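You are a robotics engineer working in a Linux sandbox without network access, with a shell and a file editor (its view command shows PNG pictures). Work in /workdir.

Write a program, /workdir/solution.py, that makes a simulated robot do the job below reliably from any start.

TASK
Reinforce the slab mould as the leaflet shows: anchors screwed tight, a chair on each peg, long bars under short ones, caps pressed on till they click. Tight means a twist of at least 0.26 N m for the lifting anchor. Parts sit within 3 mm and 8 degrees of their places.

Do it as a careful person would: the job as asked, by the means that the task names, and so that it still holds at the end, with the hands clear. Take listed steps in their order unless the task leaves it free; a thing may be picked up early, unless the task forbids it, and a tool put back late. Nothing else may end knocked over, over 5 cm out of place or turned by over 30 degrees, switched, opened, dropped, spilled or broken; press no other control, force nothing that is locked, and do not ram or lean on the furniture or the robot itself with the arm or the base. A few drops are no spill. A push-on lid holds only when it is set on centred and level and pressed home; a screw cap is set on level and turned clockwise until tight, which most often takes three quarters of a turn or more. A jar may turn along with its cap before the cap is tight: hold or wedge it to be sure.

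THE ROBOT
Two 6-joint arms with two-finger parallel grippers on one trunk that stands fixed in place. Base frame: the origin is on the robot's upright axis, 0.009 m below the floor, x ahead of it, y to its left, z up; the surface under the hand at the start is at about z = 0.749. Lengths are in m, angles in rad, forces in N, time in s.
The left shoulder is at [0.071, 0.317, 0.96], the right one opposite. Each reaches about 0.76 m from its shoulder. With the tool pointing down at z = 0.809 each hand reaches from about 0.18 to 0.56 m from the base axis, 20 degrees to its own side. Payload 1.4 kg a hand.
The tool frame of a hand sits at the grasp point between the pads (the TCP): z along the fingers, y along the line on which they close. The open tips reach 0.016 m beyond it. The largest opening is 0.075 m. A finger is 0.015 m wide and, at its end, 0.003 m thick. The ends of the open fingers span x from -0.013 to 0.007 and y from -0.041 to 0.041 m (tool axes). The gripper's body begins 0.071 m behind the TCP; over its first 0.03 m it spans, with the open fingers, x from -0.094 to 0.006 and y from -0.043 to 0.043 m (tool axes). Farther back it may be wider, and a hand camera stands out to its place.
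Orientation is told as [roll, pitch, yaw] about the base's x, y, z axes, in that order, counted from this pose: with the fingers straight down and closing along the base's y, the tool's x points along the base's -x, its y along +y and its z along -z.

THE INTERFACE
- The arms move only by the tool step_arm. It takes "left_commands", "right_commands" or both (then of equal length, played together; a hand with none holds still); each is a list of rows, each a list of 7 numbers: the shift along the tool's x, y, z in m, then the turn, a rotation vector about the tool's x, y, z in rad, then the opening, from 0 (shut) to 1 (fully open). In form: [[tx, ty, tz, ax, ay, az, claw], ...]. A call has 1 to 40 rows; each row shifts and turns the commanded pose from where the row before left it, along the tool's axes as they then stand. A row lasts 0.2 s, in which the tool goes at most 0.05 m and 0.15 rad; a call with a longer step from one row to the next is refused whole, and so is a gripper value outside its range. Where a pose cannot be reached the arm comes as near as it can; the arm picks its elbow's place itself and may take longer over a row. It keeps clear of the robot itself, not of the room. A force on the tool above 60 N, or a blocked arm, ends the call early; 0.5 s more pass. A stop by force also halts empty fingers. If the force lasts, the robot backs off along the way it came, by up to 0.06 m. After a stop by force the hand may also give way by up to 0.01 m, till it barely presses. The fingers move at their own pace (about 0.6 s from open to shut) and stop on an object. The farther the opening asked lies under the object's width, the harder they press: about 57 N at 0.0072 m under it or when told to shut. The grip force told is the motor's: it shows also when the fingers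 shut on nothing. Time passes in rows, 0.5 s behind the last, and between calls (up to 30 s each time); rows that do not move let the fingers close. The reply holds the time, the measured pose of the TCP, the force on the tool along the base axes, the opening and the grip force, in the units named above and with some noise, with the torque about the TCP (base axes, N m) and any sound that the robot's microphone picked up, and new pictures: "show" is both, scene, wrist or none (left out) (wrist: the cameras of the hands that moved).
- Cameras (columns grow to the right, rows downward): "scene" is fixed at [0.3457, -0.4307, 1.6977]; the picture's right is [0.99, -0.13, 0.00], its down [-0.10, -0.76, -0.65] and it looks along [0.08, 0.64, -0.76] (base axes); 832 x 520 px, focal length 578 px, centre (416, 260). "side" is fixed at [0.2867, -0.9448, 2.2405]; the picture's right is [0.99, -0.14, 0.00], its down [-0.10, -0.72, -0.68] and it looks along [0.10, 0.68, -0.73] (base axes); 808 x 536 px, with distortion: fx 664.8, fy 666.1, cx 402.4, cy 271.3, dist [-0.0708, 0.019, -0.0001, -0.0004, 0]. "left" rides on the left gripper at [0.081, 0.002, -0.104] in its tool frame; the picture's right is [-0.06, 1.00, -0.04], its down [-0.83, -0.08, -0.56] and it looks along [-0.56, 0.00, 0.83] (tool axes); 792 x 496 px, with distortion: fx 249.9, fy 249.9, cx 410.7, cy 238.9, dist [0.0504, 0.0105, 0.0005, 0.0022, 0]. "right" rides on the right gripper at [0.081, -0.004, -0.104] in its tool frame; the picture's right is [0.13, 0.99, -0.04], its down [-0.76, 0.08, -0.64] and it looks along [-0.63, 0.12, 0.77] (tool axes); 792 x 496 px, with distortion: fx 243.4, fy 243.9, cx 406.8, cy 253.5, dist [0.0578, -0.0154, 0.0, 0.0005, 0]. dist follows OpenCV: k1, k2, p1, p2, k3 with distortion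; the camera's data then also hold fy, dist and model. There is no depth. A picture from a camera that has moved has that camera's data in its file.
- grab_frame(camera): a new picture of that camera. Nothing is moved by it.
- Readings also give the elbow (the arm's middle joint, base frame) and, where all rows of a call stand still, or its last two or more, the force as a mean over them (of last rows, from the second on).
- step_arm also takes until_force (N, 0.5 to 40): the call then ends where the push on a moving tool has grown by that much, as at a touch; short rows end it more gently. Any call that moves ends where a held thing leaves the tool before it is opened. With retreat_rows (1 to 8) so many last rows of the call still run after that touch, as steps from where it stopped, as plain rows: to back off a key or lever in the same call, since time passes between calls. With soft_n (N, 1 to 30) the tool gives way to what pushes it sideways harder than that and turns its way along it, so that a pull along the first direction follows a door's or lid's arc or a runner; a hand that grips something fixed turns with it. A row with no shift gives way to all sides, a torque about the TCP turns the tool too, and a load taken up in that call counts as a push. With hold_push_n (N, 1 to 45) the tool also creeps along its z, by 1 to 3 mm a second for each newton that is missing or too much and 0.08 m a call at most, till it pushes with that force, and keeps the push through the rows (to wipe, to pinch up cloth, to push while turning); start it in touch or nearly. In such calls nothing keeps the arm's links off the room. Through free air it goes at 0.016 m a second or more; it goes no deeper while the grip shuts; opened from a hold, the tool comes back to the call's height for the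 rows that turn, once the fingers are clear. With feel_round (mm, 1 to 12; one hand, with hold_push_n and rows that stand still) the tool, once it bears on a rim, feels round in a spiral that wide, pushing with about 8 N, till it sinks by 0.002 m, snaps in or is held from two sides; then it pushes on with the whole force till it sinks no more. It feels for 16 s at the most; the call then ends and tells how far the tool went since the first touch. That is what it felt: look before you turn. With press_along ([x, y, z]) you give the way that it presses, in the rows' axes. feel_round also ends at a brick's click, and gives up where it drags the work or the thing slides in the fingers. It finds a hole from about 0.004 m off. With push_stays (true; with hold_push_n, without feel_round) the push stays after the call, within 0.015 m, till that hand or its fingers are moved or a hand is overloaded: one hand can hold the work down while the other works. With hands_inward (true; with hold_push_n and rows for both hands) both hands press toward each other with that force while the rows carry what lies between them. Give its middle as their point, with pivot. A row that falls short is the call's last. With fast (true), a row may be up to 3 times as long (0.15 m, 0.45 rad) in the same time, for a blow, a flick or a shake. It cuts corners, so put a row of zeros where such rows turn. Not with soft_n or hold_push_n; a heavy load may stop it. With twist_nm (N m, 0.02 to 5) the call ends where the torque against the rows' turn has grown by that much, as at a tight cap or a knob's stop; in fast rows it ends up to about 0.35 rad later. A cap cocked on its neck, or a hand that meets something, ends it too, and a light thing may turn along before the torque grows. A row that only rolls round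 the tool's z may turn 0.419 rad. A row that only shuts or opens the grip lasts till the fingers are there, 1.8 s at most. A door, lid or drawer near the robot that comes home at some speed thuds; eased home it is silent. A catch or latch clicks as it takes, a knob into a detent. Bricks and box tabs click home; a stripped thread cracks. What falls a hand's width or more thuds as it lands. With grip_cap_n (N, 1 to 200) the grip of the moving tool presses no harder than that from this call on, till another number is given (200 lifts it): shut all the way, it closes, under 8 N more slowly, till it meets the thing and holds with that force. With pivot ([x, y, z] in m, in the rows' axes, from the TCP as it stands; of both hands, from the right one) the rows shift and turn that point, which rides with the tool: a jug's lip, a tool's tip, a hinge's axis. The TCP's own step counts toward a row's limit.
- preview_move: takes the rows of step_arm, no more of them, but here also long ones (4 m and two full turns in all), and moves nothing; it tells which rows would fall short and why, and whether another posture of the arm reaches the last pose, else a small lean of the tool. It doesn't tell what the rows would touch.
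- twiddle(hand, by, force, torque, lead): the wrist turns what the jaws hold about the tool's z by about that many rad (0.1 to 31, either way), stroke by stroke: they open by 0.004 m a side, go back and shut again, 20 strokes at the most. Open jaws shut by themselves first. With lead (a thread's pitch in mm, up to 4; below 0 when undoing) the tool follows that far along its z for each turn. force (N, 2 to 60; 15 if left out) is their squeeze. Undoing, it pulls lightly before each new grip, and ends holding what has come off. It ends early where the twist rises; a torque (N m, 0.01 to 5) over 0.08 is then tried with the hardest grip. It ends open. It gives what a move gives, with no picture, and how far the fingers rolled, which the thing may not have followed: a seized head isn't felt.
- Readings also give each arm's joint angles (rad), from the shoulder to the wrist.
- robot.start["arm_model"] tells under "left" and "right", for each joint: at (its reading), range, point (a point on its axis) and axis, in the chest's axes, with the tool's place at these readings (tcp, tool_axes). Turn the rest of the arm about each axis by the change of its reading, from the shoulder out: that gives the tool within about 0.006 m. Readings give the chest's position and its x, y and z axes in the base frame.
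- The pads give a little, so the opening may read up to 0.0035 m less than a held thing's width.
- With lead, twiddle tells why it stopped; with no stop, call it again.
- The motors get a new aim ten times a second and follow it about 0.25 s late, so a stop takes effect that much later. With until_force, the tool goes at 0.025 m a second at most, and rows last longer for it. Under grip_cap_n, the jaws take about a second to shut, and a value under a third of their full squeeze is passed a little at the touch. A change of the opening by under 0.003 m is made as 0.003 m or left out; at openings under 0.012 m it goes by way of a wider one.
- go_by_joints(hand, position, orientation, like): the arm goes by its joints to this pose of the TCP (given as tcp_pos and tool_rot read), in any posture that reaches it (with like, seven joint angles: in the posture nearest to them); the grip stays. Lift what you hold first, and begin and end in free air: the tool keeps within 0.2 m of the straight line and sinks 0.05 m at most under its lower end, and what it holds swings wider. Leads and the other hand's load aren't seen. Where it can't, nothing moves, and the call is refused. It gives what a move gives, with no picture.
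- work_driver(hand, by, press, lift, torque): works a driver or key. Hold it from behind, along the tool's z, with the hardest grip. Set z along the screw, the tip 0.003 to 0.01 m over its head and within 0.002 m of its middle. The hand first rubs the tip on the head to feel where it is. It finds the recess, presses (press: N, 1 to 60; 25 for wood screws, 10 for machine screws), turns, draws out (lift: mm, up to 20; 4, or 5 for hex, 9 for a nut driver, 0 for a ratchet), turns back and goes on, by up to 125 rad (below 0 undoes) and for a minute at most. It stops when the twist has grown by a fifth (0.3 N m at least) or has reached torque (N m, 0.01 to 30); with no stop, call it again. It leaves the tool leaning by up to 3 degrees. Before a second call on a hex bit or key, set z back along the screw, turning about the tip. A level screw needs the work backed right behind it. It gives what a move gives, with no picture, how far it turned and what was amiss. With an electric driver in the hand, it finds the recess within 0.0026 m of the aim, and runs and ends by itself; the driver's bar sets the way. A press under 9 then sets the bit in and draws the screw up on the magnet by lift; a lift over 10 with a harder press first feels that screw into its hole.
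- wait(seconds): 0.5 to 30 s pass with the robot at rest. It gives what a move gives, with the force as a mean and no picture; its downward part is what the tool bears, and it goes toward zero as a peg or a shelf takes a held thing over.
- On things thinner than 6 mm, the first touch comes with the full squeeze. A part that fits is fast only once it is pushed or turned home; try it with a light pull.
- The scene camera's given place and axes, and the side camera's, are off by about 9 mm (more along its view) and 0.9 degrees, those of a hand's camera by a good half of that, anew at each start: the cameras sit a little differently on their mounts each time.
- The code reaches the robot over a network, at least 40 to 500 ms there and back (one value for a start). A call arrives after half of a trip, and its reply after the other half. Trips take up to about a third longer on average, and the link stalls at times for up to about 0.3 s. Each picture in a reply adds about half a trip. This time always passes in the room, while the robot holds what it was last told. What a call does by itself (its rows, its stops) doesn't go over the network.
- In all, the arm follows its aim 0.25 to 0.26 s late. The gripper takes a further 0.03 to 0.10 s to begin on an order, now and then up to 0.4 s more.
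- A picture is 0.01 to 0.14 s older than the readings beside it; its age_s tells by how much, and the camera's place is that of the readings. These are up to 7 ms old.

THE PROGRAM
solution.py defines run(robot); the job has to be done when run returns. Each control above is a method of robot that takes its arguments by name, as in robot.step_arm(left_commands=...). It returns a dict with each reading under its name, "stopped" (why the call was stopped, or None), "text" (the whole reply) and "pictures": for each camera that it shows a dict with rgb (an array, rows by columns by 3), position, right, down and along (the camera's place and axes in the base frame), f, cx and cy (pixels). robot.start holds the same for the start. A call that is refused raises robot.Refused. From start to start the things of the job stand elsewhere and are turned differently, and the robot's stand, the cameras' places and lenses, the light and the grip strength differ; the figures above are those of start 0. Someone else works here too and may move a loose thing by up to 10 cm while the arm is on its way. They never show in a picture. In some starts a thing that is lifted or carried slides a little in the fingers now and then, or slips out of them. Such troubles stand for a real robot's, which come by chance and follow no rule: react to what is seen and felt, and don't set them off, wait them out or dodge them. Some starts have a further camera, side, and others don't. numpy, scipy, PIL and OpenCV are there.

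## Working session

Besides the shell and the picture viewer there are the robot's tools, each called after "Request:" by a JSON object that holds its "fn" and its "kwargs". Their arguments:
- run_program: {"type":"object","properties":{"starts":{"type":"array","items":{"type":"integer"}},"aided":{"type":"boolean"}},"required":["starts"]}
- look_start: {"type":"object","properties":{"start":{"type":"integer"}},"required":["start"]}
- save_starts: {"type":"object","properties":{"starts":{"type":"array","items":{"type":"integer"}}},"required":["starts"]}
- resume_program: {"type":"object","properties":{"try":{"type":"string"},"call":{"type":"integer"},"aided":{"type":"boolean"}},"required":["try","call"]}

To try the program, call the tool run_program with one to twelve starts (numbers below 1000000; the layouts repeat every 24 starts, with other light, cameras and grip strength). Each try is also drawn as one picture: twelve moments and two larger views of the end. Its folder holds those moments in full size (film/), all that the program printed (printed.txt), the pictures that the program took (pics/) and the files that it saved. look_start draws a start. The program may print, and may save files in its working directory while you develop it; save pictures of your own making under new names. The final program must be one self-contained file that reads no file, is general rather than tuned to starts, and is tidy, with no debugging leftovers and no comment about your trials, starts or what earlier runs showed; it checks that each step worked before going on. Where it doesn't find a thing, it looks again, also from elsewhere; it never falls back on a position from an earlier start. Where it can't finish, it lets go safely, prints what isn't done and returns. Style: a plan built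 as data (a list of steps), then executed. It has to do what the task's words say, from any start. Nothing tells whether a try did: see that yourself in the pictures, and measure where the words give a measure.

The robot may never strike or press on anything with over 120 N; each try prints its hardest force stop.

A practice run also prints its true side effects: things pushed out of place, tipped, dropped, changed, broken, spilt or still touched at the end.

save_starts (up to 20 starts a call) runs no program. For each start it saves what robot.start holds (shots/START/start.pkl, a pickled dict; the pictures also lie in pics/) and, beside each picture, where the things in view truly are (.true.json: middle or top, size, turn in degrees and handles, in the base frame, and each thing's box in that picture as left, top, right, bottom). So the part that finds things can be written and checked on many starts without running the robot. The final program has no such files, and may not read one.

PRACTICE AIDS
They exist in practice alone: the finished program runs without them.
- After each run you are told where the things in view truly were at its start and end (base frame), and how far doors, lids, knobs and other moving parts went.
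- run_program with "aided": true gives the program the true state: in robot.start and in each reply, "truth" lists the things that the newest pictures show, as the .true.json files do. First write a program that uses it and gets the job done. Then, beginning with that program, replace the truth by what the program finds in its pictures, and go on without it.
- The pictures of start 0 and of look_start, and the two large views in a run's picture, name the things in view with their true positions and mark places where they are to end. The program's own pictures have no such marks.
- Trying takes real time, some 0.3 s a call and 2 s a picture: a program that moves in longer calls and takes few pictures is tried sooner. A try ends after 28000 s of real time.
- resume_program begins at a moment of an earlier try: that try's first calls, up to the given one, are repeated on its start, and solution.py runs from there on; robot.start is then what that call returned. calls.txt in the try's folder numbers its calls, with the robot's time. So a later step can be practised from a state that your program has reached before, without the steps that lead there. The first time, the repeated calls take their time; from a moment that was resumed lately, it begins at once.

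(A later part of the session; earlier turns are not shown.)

```bash
cd /workdir && ls && wc -l src/* && cat build.sh && cat src/s1_geometry.py src/s2_arms.py
```

```text
__pycache__
build.sh
dev
last.sh
old
pics
runs
shots
solution.py
src
start0
v
  111 src/s1_geometry.py
  172 src/s2_arms.py
  147 src/s3_view.py
  197 src/s4_calibration.py
  175 src/s5_things.py
  230 src/s6_finding.py
  130 src/s7_moving.py
  154 src/s8a_planning.py
  264 src/s8b_hands.py
  143 src/s9_job.py
   55 src/z_debug.py
 1778 total
#!/bin/bash
# build.sh [final] | [resume RUN CALL [UNTIL]] | [until N] | [extra files]
cd /workdir; cat src/s[0-9]*.py > dev/sol.py
if [ "$1" = final ]; then grep -v "# DEBUG" dev/sol.py > solution.py
else cat dev/sol.py src/z_debug.py > solution.py
  if [ "$1" = resume ]; then printf "_G.update(resume='/workdir/runs/%s/state_%04d.pkl', until=%s)\n" $2 $3 ${4:-99} >> solution.py
  elif [ "$1" = until ]; then echo "_G['until']=$2" >> solution.py
  elif [ -n "$1" ]; then cat $@ >> solution.py; fi
fi
printf "\ndef note(*a): pass\ndef show(*a): pass\n" >> dev/sol.py; python3 -m py_compile solution.py
"""Reinforce the slab mould: anchors, chairs, long bars, short bars, caps.

The hand cameras survey the bench and calibrate the arms. The job is then laid out as a list
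of steps. Each step plans its grasps and regrasps, seats one part and checks the result.
Lengths are in metres, angles in radians, and poses are 4 x 4 matrices.
"""
import itertools
from dataclasses import dataclass, field, replace
from functools import cached_property

import cv2
import numpy as np
from numpy.linalg import inv, norm
from scipy.linalg import block_diag
from scipy.spatial import ConvexHull
from scipy.spatial.transform import Rotation

PI = np.pi
MM = 0.001
UP = np.array([0.0, 0.0, 1.0])


class Trouble(Exception):
    """An action did not have the effect that it should have had."""


# ---------------------------------------------------------------------------- geometry

def turn(axis, angle):
    """Rotations about coordinate axis 0, 1 or 2."""
    out = np.tile(np.eye(4), np.shape(angle) + (1, 1))
    i, j = (axis + 1) % 3, (axis + 2) % 3
    out[..., i, i] = out[..., j, j] = np.cos(angle)
    out[..., j, i] = np.sin(angle)
    out[..., i, j] = -out[..., j, i]
    return out


def shift(x=0.0, y=0.0, z=0.0):
    """Translations."""
    offset = np.stack(np.broadcast_arrays(x, y, z), -1)
    out = np.tile(np.eye(4), offset.shape[:-1] + (1, 1))
    out[..., :3, 3] = offset
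    return out


def frame(position, axes):
    out = shift(*position)
    out[:3, :3] = axes
    return out


def nudged(pose, step):
    """The pose shifted by step[:3] and turned about its own origin by step[3:]."""
    spin = cv2.Rodrigues(np.array(step[3:], float))[0]
    return frame(pose[:3, 3] + step[:3], spin @ pose[:3, :3])


def difference(pose, target):
    """The step that nudges pose onto target."""
    spin = Rotation.from_matrix(target[:3, :3] @ pose[:3, :3].T).as_rotvec()
    return np.r_[target[:3, 3] - pose[:3, 3], spin]


def apply(pose, points):
    """Points moved by one pose, or a list of points moved by each of several poses."""
    if pose.ndim == 2:
        return np.asarray(points) @ pose[:3, :3].T + pose[:3, 3]
    return points @ np.swapaxes(pose[..., :3, :3], -1, -2) + pose[..., None, :3, 3]


def unit(vectors):
    return vectors / np.maximum(norm(vectors, axis=-1, keepdims=True), 1e-12)


def wrap(angle, period=2 * PI):
    return (angle + period / 2) % period - period / 2


def heading(vector):
    return np.arctan2(vector[..., 1], vector[..., 0])


def grid(*axes):
    """All combinations of the values given, one to a row."""
    return np.stack(np.meshgrid(*axes, indexing="ij"), -1).reshape(-1, len(axes))


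def slopes(function, x, steps):
    """Jacobian of a function by forward differences."""
    here = function(x)
    return np.stack([(function(x + e * s) - here) / s for e, s in zip(np.eye(len(x)), steps)], -1)


def fit_plane(points, tolerance, accept):
    """Point, normal and members of the best-filled plane whose normal is acceptable."""
    if len(points) < 12:
        return None
    a, b, c = points[np.random.default_rng(0).integers(len(points), size=(3, 600))]
    normals = unit(np.cross(b - a, c - a))
    members = np.abs(points @ normals.T - (a * normals).sum(1)) < tolerance
    members = members[:, np.argmax(members.sum(0) * accept(normals))]
    for _ in range(5):
        if members.sum() < 12:
            return None
        centre = points[members].mean(0)
        normal = np.linalg.svd(points[members] - centre, full_matrices=False)[2][2]
        members = np.abs((points - centre) @ normal) < tolerance
    return centre, normal * np.sign(normal[2]), members


# ---------------------------------------------------------------------------- arms

SHOULDERS = {"left": shift(0.06, 0.3, 0.96), "right": shift(0.06, -0.3, 0.96)}
SHOULDER_OUT, UPPER_ARM, FOREARM, WRIST_LINK = 0.02, 0.264, (0.245, 0.0, 0.06), 0.074
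WRIST_TO_TCP = np.array([0.044, 0.0, 0.1664])
WRIST_TO_WEIGHT = 0.066
JOINT_LOW = np.array([-2.0, -1.536, 0.24, -1.536, -1.536, -2.059])
JOINT_HIGH = np.array([2.0, 2.059, 3.054, 1.536, 1.536, 2.059])
STIFFNESS = np.array([80.0, 80.0, 80.0, 10.0, 10.0, 10.0])
BACKLASH = np.array([2.5, 0.7, 0.3, 0.3, 1.0, 0.9]) * 1e-3
FRICTION = np.array([5.0, 11.0, 5.5, 5.5, 5.5, 6.5]) * 1e-3
BIAS_LIMIT = np.array([10, 25, 20, 40, 35, 25]) * 1e-3
SAG = np.array([0.0, 0.017, 0.02, 0.085, 0.135, 0.0])
FULL_GAP = 0.075


def forward(joints):
    """Tool poses in the shoulder's frame."""
    q = np.moveaxis(np.asarray(joints, float), -1, 0)
    return (turn(2, q[0]) @ shift(SHOULDER_OUT) @ turn(1, q[1]) @ shift(z=UPPER_ARM)
            @ turn(1, q[2] - PI / 2) @ shift(*FOREARM) @ turn(1, q[3]) @ shift(WRIST_LINK)
            @ turn(2, q[4]) @ turn(0, q[5]) @ turn(1, PI / 2) @ shift(*WRIST_TO_TCP))


def inverse(poses):
    """Joint angles for tool poses in the shoulder's frame; NaN where out of reach."""
    axes = poses[..., :3, :3]
    wrist = poses[..., :3, 3] - axes @ WRIST_TO_TCP
    swing = heading(wrist)
    m = turn(2, -swing)[..., :3, :3] @ axes @ turn(1, -PI / 2)[:3, :3]
    pitch = np.arctan2(-m[..., 2, 0], m[..., 0, 0])
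    out = norm(wrist[..., :2], axis=-1) - SHOULDER_OUT - WRIST_LINK * np.cos(pitch)
    up = wrist[..., 2] + WRIST_LINK * np.sin(pitch)
    fore = norm(FOREARM)
    cosine = (out ** 2 + up ** 2 - UPPER_ARM ** 2 - fore ** 2) / (2 * UPPER_ARM * fore)
    bend = np.arccos(np.where(np.abs(cosine) <= 1, cosine, np.nan))
    lift = np.arctan2(out, up) - np.arctan2(fore * np.sin(bend), UPPER_ARM + fore * cosine)
    elbow = bend + np.arctan2(FOREARM[2], FOREARM[0])
    return np.stack([swing, lift, elbow, pitch - lift - elbow + PI / 2,
                     np.arcsin(np.clip(m[..., 1, 0], -1, 1)),
                     np.arctan2(-m[..., 1, 2], m[..., 1, 1])], -1)


def levers(joints):
    """The levers on which the hand's weight bends the second to the fifth joint."""
    _, lift, elbow, wrist, sway, _ = np.moveaxis(joints, -1, 0)
    pitch = lift + elbow + wrist - PI / 2
    hand = (WRIST_LINK + WRIST_TO_WEIGHT * np.cos(sway)) * np.cos(pitch)
    fore = hand + FOREARM[0] * np.sin(lift + elbow) - FOREARM[2] * np.cos(lift + elbow)
    return np.stack([0 * lift, fore + UPPER_ARM * np.sin(lift), fore, hand,
                     -WRIST_TO_WEIGHT * np.sin(sway) * np.sin(pitch), 0 * lift], -1)


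def joint_room(joints):
    """How far the joints stay from their limits; negative where they can't be taken."""
    room = np.minimum(joints - JOINT_LOW, JOINT_HIGH - joints).min(-1)
    return np.nan_to_num(room, nan=-1.0)


def jacobian(joints, point):
    """How a frame that rides with the tool moves with each joint."""
    poses = forward(joints + np.eye(7, 6) * 1e-5) @ point
    return np.stack([difference(poses[6], pose) for pose in poses[:6]], 1) * 1e5


def camera_pose(picture):
    axes = np.stack([picture[key] for key in ("right", "down", "along")], 1)
    return frame(picture["position"], Rotation.from_matrix(axes).as_matrix())


class Arm:
    """One arm: its readings, its commanded pose and its calibration."""

    def __init__(self, name, reply):
        self.name = name
        self.base, self.drift = SHOULDERS[name], np.eye(4)
        self.offsets, self.sag = np.zeros(6), SAG
        self.links = self.bracket = None
        self.read(reply)
        self.command = self.motors
        self.opening = self.gap
        self.bias = np.zeros(6)
        self.balance = np.ones(3, np.float32)
        self.held = self.hold = self.lens = None
        self.mount = self.bracket = inv(self.base @ forward(self.motors)) @ camera_pose(reply["pictures"][name])

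    def read(self, reply):
        self.position, self.orientation, self.force, self.torque, self.gap = (
            np.array(reply[f"{self.name}_{key}"], float)[()]
            for key in ("tcp_pos", "tool_rot", "wrist_force", "wrist_torque", "finger_gap"))
        axes = Rotation.from_euler("xyz", self.orientation).as_matrix() * [-1, 1, -1]
        if self.bracket is not None and self.name in (reply.get("pictures") or ()):
            axes = (camera_pose(reply["pictures"][self.name]) @ inv(self.bracket))[:3, :3]
        self.motors = self.joints_as_read(frame(self.position, axes), reply)
        last = self.motors if self.links is None else self.links
        self.links = np.clip(last, self.motors - BACKLASH, self.motors + BACKLASH)

    def joints_as_read(self, pose, reply):
        """The pose is read more finely than the angles, but says little of a straight arm."""
        joints = inverse(inv(SHOULDERS[self.name]) @ pose)
        if joints[2] > 0.33:
            return joints
        swing, lift, _, elbow, pitch = reply[f"{self.name}_joint angles"][:5]
        return np.r_[joints[0], lift, elbow, pitch, joints[4:]]

    @property
    def tool(self):
        return self.pose_at(self.links)

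    def bent(self, joints):
        return joints + self.offsets + self.sag * levers(joints + self.offsets)

    def pose_at(self, joints):
        return self.drift @ self.base @ forward(self.bent(joints))

    def joints_for(self, poses):
        joints = inverse(inv(self.drift @ self.base) @ poses)
        return joints - self.offsets - self.sag * levers(joints - self.sag * levers(joints))

    def rows_along(self, path, pace):
        """Rows that take the commanded pose through a list of joint angles."""
        rows, claw = [], float(np.clip(self.opening / FULL_GAP, 0, 1))
        for joints in path:
            probe = forward(np.linspace(self.command, joints, 9))
            steps = np.array([difference(a, b) for a, b in zip(probe, probe[1:])]) * 8
            count = max(norm(steps[:, :3], axis=1).max() / 0.042, norm(steps[:, 3:], axis=1).max() / 0.135)
            poses = forward(np.linspace(self.command, joints, int(count / pace) + 2))
            rows += [[*difference(np.eye(4), step).tolist(), claw] for step in inv(poses[:-1]) @ poses[1:]]
            self.command = np.array(joints, float)
        return rows


class Rig:
    """The link to the robot."""

    def __init__(self, robot):
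        self.robot = robot
        self.arms = [Arm(name, robot.start) for name in SHOULDERS]
        self.heard = ""

    def read(self, reply):
        self.heard += "".join(line for line in reply["text"].splitlines() if line.startswith("heard"))
        for arm in self.arms:
            arm.read(reply)

    def play(self, paths, pace=1.0, rest=0, look=False, **options):
        """Play a joint path for each arm given. Returns why it stopped early, and the views."""
        rows = {arm: arm.rows_along(path, pace) for arm, path in paths.items()}
        count = max(map(len, rows.values())) + rest + 2 * look
        for own in rows.values():
            own += [[0.0] * 6 + own[-1][6:]] * (count - len(own))
        for first in range(0, count, 40):
            commands = {f"{arm.name}_commands": own[first:first + 40] for arm, own in rows.items()}
            show = "wrist" if look and first + 40 >= count else "none"
            reply = self.robot.step_arm(**commands, show=show, **options)
            self.read(reply)
            if reply["stopped"] or "commanded pose" in reply["text"]:
                for arm in paths:
                    self.rest(arm)
                return reply["stopped"] or "the hand fell short", []
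        return None, [View(arm, reply["pictures"][arm.name]) for arm in paths if look]

    def rest(self, arm):
        """Command the arm to stay just where it is."""
        arm.command, arm.bias = arm.motors, np.zeros(6)
        try:
            self.read(self.robot.go_by_joints(hand=arm.name, position=arm.position.tolist(),
                                              orientation=arm.orientation.tolist()))
        except self.robot.Refused:
            pass
```

```bash
cd /workdir && cat src/s8b_hands.py src/s9_job.py
```

```text
# ---------------------------------------------------------------------------- handling parts

ENTRY = {ANCHOR: 0, CHAIR: 8, CAP: 5, LONG_BAR: 24, SHORT_BAR: 14}
THREAD_DEPTH, THREAD_PITCH, TIGHT_TORQUE = 8.4, 1.75, 0.45
CAP_TRAVEL, CAP_FORCE = 3.4, 48


class Lost(Trouble):
    """A part is not where it was thought to be."""

    def __init__(self, part):
        super().__init__(f"a {part.kind.name} is not where it was")
        self.part = part


def misfit(thing, pose):
    """The step from a thing to the nearest twin of a pose."""
    twins = pose @ thing.kind.twins
    step = difference(thing.pose, twins[np.argmax((twins[:, :3, :3] * thing.pose[:3, :3]).sum((1, 2)))])
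    if thing.kind is not CHAIR:
        step[3:] -= thing.axis * (step[3:] @ thing.axis)
    return step


def pinched(hold):
    """The pose into which closing pads push a part: its axis midway between them."""
    axis = hold[:3, 2]
    flat = unit(axis * [1, 0, 1])
    contact = hold[:3, 3] + axis * ((0.008 * UP - hold[:3, 3]) @ axis)
    return nudged(shift(*contact * [1, 0, 1]), np.r_[0, 0, 0, np.cross(axis, flat)]) @ shift(*-contact) @ hold


class Hands(Mover):
    """Picks parts up, seats them, screws and presses."""

    def __init__(self, rig, bench):
        super().__init__(rig, bench)
        self.planner = Planner(rig.arms, bench)

    def aim(self, arm, joints, last, push):
        """The command that brings soft joints to some angles against their friction, pushing down."""
        return (joints + arm.bias + np.tanh((joints - last) / 0.002) * FRICTION
                - push * jacobian(joints, shift(z=0.012))[2] / STIFFNESS)

    def servo(self, arm, tool, push=0.0, look=False):
        """One step of bringing the tool exactly to a pose nearby."""
        joints = arm.joints_for(tool)
        if joint_room(joints) < 0:
            raise Trouble(f"the {arm.name} hand can't reach its pose")
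        views = self.follow(arm, [self.aim(arm, joints, arm.links, push)], look=look)
        if not push:
            arm.bias = np.clip(arm.bias + 0.5 * (joints - arm.links), -BIAS_LIMIT, BIAS_LIMIT)
        note("servo", push, difference(tool, arm.tool) * 1e3, arm.force)  # DEBUG
        return views[0] if look else None

    def grip(self, arm, opening):
        arm.opening = opening
        self.follow(arm, [arm.command], rest=3)

    def register(self, view):
        """Correct a view, and its arm while it stays near, by where the mould shows in it."""
        mould = self.bench.mould
        sights = [(view, self.bench.unhidden(view, mould))]
        seen = max((mould.fitted(sights, [give] * 3 + [2 * give] * 3 + [0], np.eye(3), spans)
                    for give, spans in ((0.001, (3, 2, 1.5, 1.5)), (0.005, (14, 10, 6, 4, 2.5, 1.5, 1.5)))),
                   key=lambda fit: fit.match - 5 * norm(fit.middle - mould.middle))
        change = mould.pose @ inv(seen.pose)
        note("register", seen.match, seen.seen, difference(view.tool, change @ view.tool) * 1e3)  # DEBUG
        if seen.match > 0.3 and seen.seen > 300:
            view.arm.drift = change @ view.arm.drift
            view.place(np.zeros(6))
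        return view

    def check_hold(self, view):
        """See how the held part lies in the fingers."""
        arm, part = view.arm, view.arm.held
        narrow, wide = np.array(WIDTHS[part.kind]) * part.size
        part.move(view.tool @ arm.hold)
        if arm.gap < 0.5 * narrow:
            raise Lost(part)
        sights = [(view, self.bench.unhidden(view, part, part))]
        closing = view.tool[:3, 1]
        axes = np.c_[np.cross(closing, part.axis), closing, part.axis]
        spin = 0.06 * (part.kind is CHAIR)
        fits = [part.fitted(sights, [0.001, 0.0007, 0.001, 0.015, 0.03, spin, 0], axes, (4, 3, 2, 1.5, 1.5))]
        for swing in [0] if fits[0].match > 0.6 else np.arange(-6, 7) / 4:
            guess = replace(part, pose=view.tool @ shift(z=0.008) @ turn(1, swing) @ shift(z=-0.008) @ arm.hold)
            fit = guess.fitted(sights, [0.005, 0.0007, 0.005, 0.015, 0.2, 4 * spin, 0], axes, (9, 6, 4, 3, 2, 1.5, 1.5))
            fits.append(replace(fit, match=fit.match - 0.06))
        seen = max(fits, key=lambda fit: fit.match)
        note("hold", arm.gap * 1e3, fits[0].match, seen.match, seen.seen, difference(arm.hold, inv(view.tool) @ seen.pose) * 1e3)  # DEBUG
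        show(view, seen, sights[0][1])  # DEBUG
        if seen.match > 0.4:
            part.move(seen.pose)
            arm.hold = inv(view.tool) @ seen.pose

    def sight(self, view, part, span):
        """The part as a view shows it now."""
        spread, axes = freedom(part, span * MM / 2, span / 100 * (part.kind is CHAIR or abs(part.axis[2]) < 0.9))
        spread[2], spread[4] = 0.0005 + 0.006 * max(0.9 - view.joints[2], 0), 0
        sights = [(view, self.bench.unhidden(view, part, part))]
        seen = max((part.fitted(sights, spread, axes, np.geomspace(first, 1.5, 6)) for first in (3, span)),
                   key=lambda fit: fit.match)
        note("sight", part.kind.name, seen.match, seen.seen, difference(part.pose, seen.pose) * 1e3)  # DEBUG
        show(view, seen, sights[0][1])  # DEBUG
        return seen

    def pick(self, arm, part, tool):
        grasp = inv(part.pose) @ tool
        arm.opening = self.planner.opening(arm, part, tool)
        seen = self.sight(self.go(arm, arm.joints_for(raised(tool, HOVER)), look=True)[0], part, 12)
        if seen.match < 0.45 or norm(seen.middle - part.middle) > 0.015:
            raise Lost(part)
        part.move(seen.pose)
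        for height in (0.045, 0.03, 0.016, 0.006, 0):
            self.servo(arm, raised(part.pose @ grasp, height))
        hold = pinched(inv(arm.tool) @ part.pose)
        self.grip(arm, 0)
        narrow, wide = np.array(WIDTHS[part.kind]) * part.size
        if not narrow - 0.005 < arm.gap < wide + 0.003:
            raise Lost(part)
        arm.held, arm.hold = part, hold
        self.servo(arm, raised(part.pose @ grasp, 0.02))
        self.check_hold(self.servo(arm, raised(part.pose @ grasp, HOVER), look=True))

    def carry(self, arm, target, exact):
        """Bring the held part to just above a target. Returns the twin of it that the part is turned to."""
        part = arm.held
        sweeps = range(16, 3, -2) if exact and part.kind is ANCHOR else [0]
        cost, tool, _ = self.planner.best_sweep(arm, part, target, arm.hold[None], sweeps)
        if cost == np.inf:
            raise Trouble(f"the {part.kind.name} is held so that it can't be put there")
        target = tool @ arm.hold
        view = self.go(arm, arm.joints_for(raised(tool, HOVER)), look=True)[0]
        lowest = (ENTRY[part.kind] * exact + 6) * part.size
        for heights in ((0.045, lowest + 0.012, lowest), ()):
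            part.move(view.tool @ arm.hold)
            self.check_hold(self.register(view) if exact else view)
            for height in heights:
                view = self.servo(arm, shift(z=height) @ target @ inv(arm.hold), look=height == lowest)
        return target

    def seat(self, arm, target):
        """Lower the held part into its seat, trying beside it where it doesn't go in."""
        part = arm.held
        entry = ENTRY[part.kind] * part.size
        foot = -UP * part.solid.half[2] * (part.kind not in BARS)

        def miss(pose):
            return apply(arm.tool @ arm.hold, foot) - apply(pose, foot)

        for offset in np.vstack([np.zeros((2, 3)), ring(0.0018, 0)[::4]]):
            pose = shift(*offset) @ target
            tool = pose @ inv(arm.hold)
            for _ in range(5):
                self.servo(arm, shift(z=entry + 0.003) @ tool)
                if norm(miss(pose)[:2]) < 0.0006:
                    break
            self.servo(arm, shift(z=entry - 0.003) @ tool, push=0.5)
            self.servo(arm, shift(z=-0.002) @ tool, push=3)
            note("seat", miss(pose) * 1e3)  # DEBUG
            if miss(pose)[2] > 0.0015:
                self.stir(arm, shift(z=-0.002) @ tool, push=3)
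                note("stirred", miss(pose) * 1e3)  # DEBUG
            if miss(pose)[2] < 0.003:
                return
        raise Trouble(f"the {part.kind.name} does not go into its seat")

    def stir(self, arm, tool, push):
        """Circle about a pose while pushing down, so that the part slips into its seat."""
        angles = np.arange(33) * PI / 4
        radii = 0.006 * np.sin(angles / 8)
        joints = arm.joints_for(shift(radii * np.cos(angles), radii * np.sin(angles)) @ tool)
        joints = joints[joint_room(joints) > 0]
        self.follow(arm, [self.aim(arm, b, a, push) for a, b in zip(joints, joints[1:])])

    def let_go(self, arm):
        """Open the hand and lift it off the part. Returns the view from above."""
        part, tool = arm.held, arm.tool
        self.follow(arm, [arm.motors])
        arm.held, arm.bias = None, np.zeros(6)
        self.grip(arm, self.planner.opening(arm, part, tool))
        for height in (0.012, 0.03):
            self.servo(arm, raised(tool, height))
        return self.servo(arm, raised(tool, HOVER - 0.005), look=True)

    def set_down(self, arm, target):
        """Put the held part on the bench top or the mould's floor."""
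        part, target = arm.held, self.carry(arm, target, exact=False)
        self.servo(arm, shift(z=-0.002) @ target @ inv(arm.hold), push=1)
        part.move(target)
        seen = self.sight(self.let_go(arm), part, 10)
        if seen.match < 0.5:
            raise Lost(part)
        part.move(seen.pose)

    def stroke(self, arm, anchor):
        """Turn the held anchor clockwise as far as the arm can, or till it is tight.

        Returns the angle turned and the torque that the hand is left with.
        """
        start, pivot = arm.tool, shift(*anchor.middle)
        tools = pivot @ turn(2, -0.1 * np.arange(35)) @ inv(pivot) @ start
        free = self.planner.costs(arm, tools, self.planner.balls(arm, anchor), anchor) < 3
        joints = arm.joints_for(tools[:np.argmin(np.r_[True, True, free[2:], False])])
        path = [self.aim(arm, b, a, 4) for a, b in zip(joints, joints[1:])]
        self.follow(arm, path[:1])
        stop, _ = self.rig.play({arm: path}, pace=0.8, twist_nm=TIGHT_TORQUE)
        turned = (heading(start[:3, 1]) - heading(arm.tool[:3, 1]) + 1) % (2 * PI) - 1
        note("stroke", len(path), turned, arm.torque, arm.force, (arm.tool - tools[len(path)])[:3, 3] * 1e3, stop)  # DEBUG
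        return turned, stop

    def screw(self, arm, anchor, goal):
        """Screw the anchor that an arm holds on its stud down till it is tight, stroke by stroke."""
        holds, own = holds_of(anchor)
        holds, total = holds[(holds[:, 2, 2] < -0.8) & (own == 0)], 0.0
        while total < 2 * PI * (THREAD_DEPTH / THREAD_PITCH + 3):
            turned, stop = self.stroke(arm, anchor)
            total += max(turned, 0.5)
            anchor.move(goal @ shift(z=max(THREAD_DEPTH - THREAD_PITCH * total / (2 * PI), 0) * anchor.size))
            if stop:
                return
            _, tool, sweep = self.planner.best_sweep(arm, anchor, anchor.pose, holds, range(16, 3, -2))
            self.follow(arm, [arm.motors])
            arm.held, arm.bias = None, np.zeros(6)
            self.grip(arm, 0.058)
            pivot = shift(*anchor.middle)
            back = pivot @ turn(2, np.arange(-sweep, 1) * 2 * PI / ANCHOR.spins) @ inv(pivot) @ tool
            back = arm.joints_for(back)
            self.follow(arm, back[np.argmin(norm(back - arm.links, axis=1)):])
            self.servo(arm, tool)
            self.grip(arm, 0)
            if arm.gap < WIDTHS[ANCHOR][0] * anchor.size - 0.005:
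                raise Lost(anchor)
            arm.held, arm.hold = anchor, inv(arm.tool) @ anchor.pose
        raise Trouble("the anchor does not get tight")

    def press(self, cap):
        """Press a cap down with the shut fingertips. Returns whether it clicked."""
        top = cap.middle + UP * (cap.solid.half[2] - 0.002)
        azimuth, tilt = grid(np.arange(-6, 7) / 4, np.arange(0.12, 0.8, 0.06)).T
        options = []
        for arm in self.rig.arms:
            tools = (shift(*top) @ turn(2, heading(top - arm.base[:3, 3]) + azimuth) @ turn(1, PI - tilt)
                     @ shift(z=-FINGER[0, 2]))
            cost = self.planner.costs(arm, tools, hand_balls(arm, 0, 0), cap) + 0.2 * np.abs(azimuth) + tilt
            options.append((cost.min(), arm, tools[cost.argmin()]))
        cost, arm, tool = min(options, key=lambda option: option[0])
        if cost == np.inf:
            raise Trouble("the cap can't be reached for pressing")
        arm.opening, self.rig.heard = 0, ""
        self.register(self.go(arm, arm.joints_for(raised(tool, 0.03)), look=True)[0])
        for height in (0.018, 0.009):
            self.servo(arm, raised(tool, height))
        for push in range(4, 2 * CAP_FORCE, 7):
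            self.servo(arm, tool, push)
            if self.rig.heard or arm.force[2] > CAP_FORCE:
                break
        note("press", self.rig.heard, arm.force)  # DEBUG
        for share, height in ((0.5, 0), (0.01, 0.004), (0, 0.03)):
            self.servo(arm, raised(tool, height), share * push)
        return "snap" in self.rig.heard


# ---------------------------------------------------------------------------- the job

@dataclass
class Step:
    """One part and its place: nominal millimetres from the middle of the mould's floor, and its turn."""
    kind: Kind
    place: np.ndarray
    turned: np.ndarray = field(default_factory=lambda: np.eye(4))

    def __str__(self):
        return f"{self.kind.name} at {self.place[0]:.0f}, {self.place[1]:.0f} mm"


PLAN = ([Step(ANCHOR, stud + 28.2 * UP) for stud in STUDS]
        + [Step(CHAIR, peg + 23.4 * UP) for peg in PEGS]
        + [Step(LONG_BAR, np.array([x, 0, 25.4]), turn(0, PI / 2) @ turn(2, PI / 2)) for x in (60, -60)]
        + [Step(SHORT_BAR, np.array([0, y, 35.4]), turn(1, PI / 2)) for y in (-110, 0, 110)]
        + [Step(CAP, peg + 48 * UP) for peg in PEGS])


def bench_cells(bench):
    cells = bench.dropped(plane_cells(bench.ground @ shift(0.05), (0.3, 0.55), 0.02).reshape(-1, 3)) + 0.012 * UP
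    return cells[(bench.clearance(shift(*cells.T), np.zeros((1, 4))) > 0.01) & (cells[:, 0] > 0.1)]


def survey(rig):
    """Calibrate the arms and find the mould. Returns the bench and the views that were taken."""
    for arm in rig.arms:
        rig.rest(arm)
        arm.opening = FULL_GAP
    views = [view for joints in SURVEY for view in rig.play({arm: [joints] for arm in rig.arms}, look=True)[1]]
    calibration = Calibration(rig.arms, views)
    rig.play({arm: [PARKED[arm.name]] for arm in rig.arms})
    points = calibration.solve()
    bench = Bench(calibration.views, points)
    mover, cells = Mover(rig, bench), bench_cells(bench)
    for arm in rig.arms:
        views = []
        for peg in PEGS[[1, 2, 4, 5]]:
            around = apply(bench.mould.pose, (ring(50, 0)[::3] + peg * 0.6) * bench.size)
            views.append(mover.look_at(around, arms=[arm], unlike=views[-1:]))
            calibration.add(views[-1])
    for _ in range(8):
        calibration.add(mover.look_at(cells, need=unseen(bench, calibration.views, cells)))
    points = calibration.solve()
    return Bench(calibration.views, points), calibration.views


def unseen(bench, views, cells):
    """How much each cell still needs to be looked at."""
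    return np.exp(-3 * sum(bench.worth(view, view.pose[None], cells)[0] ** 2 for view in views))


class Worker(Hands):
    """Carries out the steps of the plan and checks each one."""

    def __init__(self, rig, bench):
        super().__init__(rig, bench)
        self.fixed = []

    def search(self, kinds, views, around=None):
        """Look, from more and more places, till parts of some kinds are found. Returns the kinds not found."""
        cells = bench_cells(self.bench)
        for count in range(12):
            doubtful = []
            if len(views) >= 3:
                kinds, doubtful = find_parts(self.bench, views, kinds)
                note("search", [k.name for k in kinds], [(d.kind.name, round(d.match, 2)) for d in doubtful[:3]])  # DEBUG
            if not kinds:
                break
            doubtful = [part for part in doubtful if part.kind in kinds and part.match > 0.35]
            if doubtful and count % 2 == 0:
                views.append(self.look_at(doubtful[0].solid.corners[::4], unlike=views[-2:]))
            else:
                near = 1 if around is None else np.exp(-(norm(cells - around, axis=1) / (0.1 + 0.04 * count)) ** 2)
                views.append(self.look_at(cells, need=near * unseen(self.bench, views, cells), unlike=views[-1:]))
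        return kinds

    def inspect(self, part, views):
        """Measure how a part sits in the mould, from three sides."""
        while len(views) < 3:
            views.append(self.register(self.look_at(part.solid.corners[::6], unlike=views)))
        sights = [(view, self.bench.unhidden(view, part, part)) for view in views]
        spread = [0.004] * 3 + [0.06, 0.06, 0.15 * (part.kind is CHAIR), 0]
        seen = max((part.fitted(sights, spread, part.pose[:3, :3], np.geomspace(span, 1.5, 7)) for span in (4, 12)),
                   key=lambda fit: fit.match)
        for view, mask in sights: show(view, seen, mask)  # DEBUG
        if seen.match < 0.4:
            raise Lost(part)
        part.move(seen.pose)
        return seen

    def sits(self, part, goal, views):
        seen = self.inspect(part, views)
        off = misfit(part, goal)
        note("SITS", part.kind.name, seen.match, seen.seen, -off[:3] @ self.bench.ground[:3, :3] * 1e3, -off[3:] * 1e3)  # DEBUG
        return norm(off[:3]) < 0.0022 and norm(off[3:]) < 0.09

    def install(self, arm, goal):
        """Seat the held part and make it fast. Returns whether it then sits as it should."""
        part = arm.held
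        proud = {ANCHOR: THREAD_DEPTH, CAP: CAP_TRAVEL}.get(part.kind, 0) * part.size
        target = self.carry(arm, shift(z=proud) @ goal, exact=True)
        self.seat(arm, target)
        part.move(target)
        if part.kind is ANCHOR:
            self.screw(arm, part, goal)
        views = [self.register(self.let_go(arm))]
        if part.kind is CAP:
            self.press(part)
            part.move(goal)
            views = []
        return self.sits(part, goal, views)

    def do(self, step):
        goal = self.bench.mould.pose @ shift(*step.place * self.bench.size) @ step.turned
        parts = [part for part in self.bench.parts if part.kind is step.kind and part not in self.fixed]
        for _ in range(8):
            leg = self.planner.next_leg(parts, goal)
            note("LEG", leg.arm.name, leg.cost, leg.target is goal, leg.part.middle, leg.target[:3, 3])  # DEBUG
            if leg.cost == np.inf:
                raise Trouble(f"no {step.kind.name} can be grasped")
            parts = [leg.part]
            if leg.tool is not None:
                self.pick(leg.arm, leg.part, leg.tool)
            if leg.target is not goal:
                self.set_down(leg.arm, leg.target)
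            elif self.install(leg.arm, goal):
                self.fixed.append(leg.part)
                return
        raise Trouble("too many tries")


def prepare(rig):
    bench, views = survey(rig)
    Worker(rig, bench).search([step.kind for step in PLAN], list(views))
    return Worker(rig, bench)


def run(robot):
    worker = prepare(Rig(robot))
    for step in PLAN[len(worker.fixed):]:
        worker.do(step)
```

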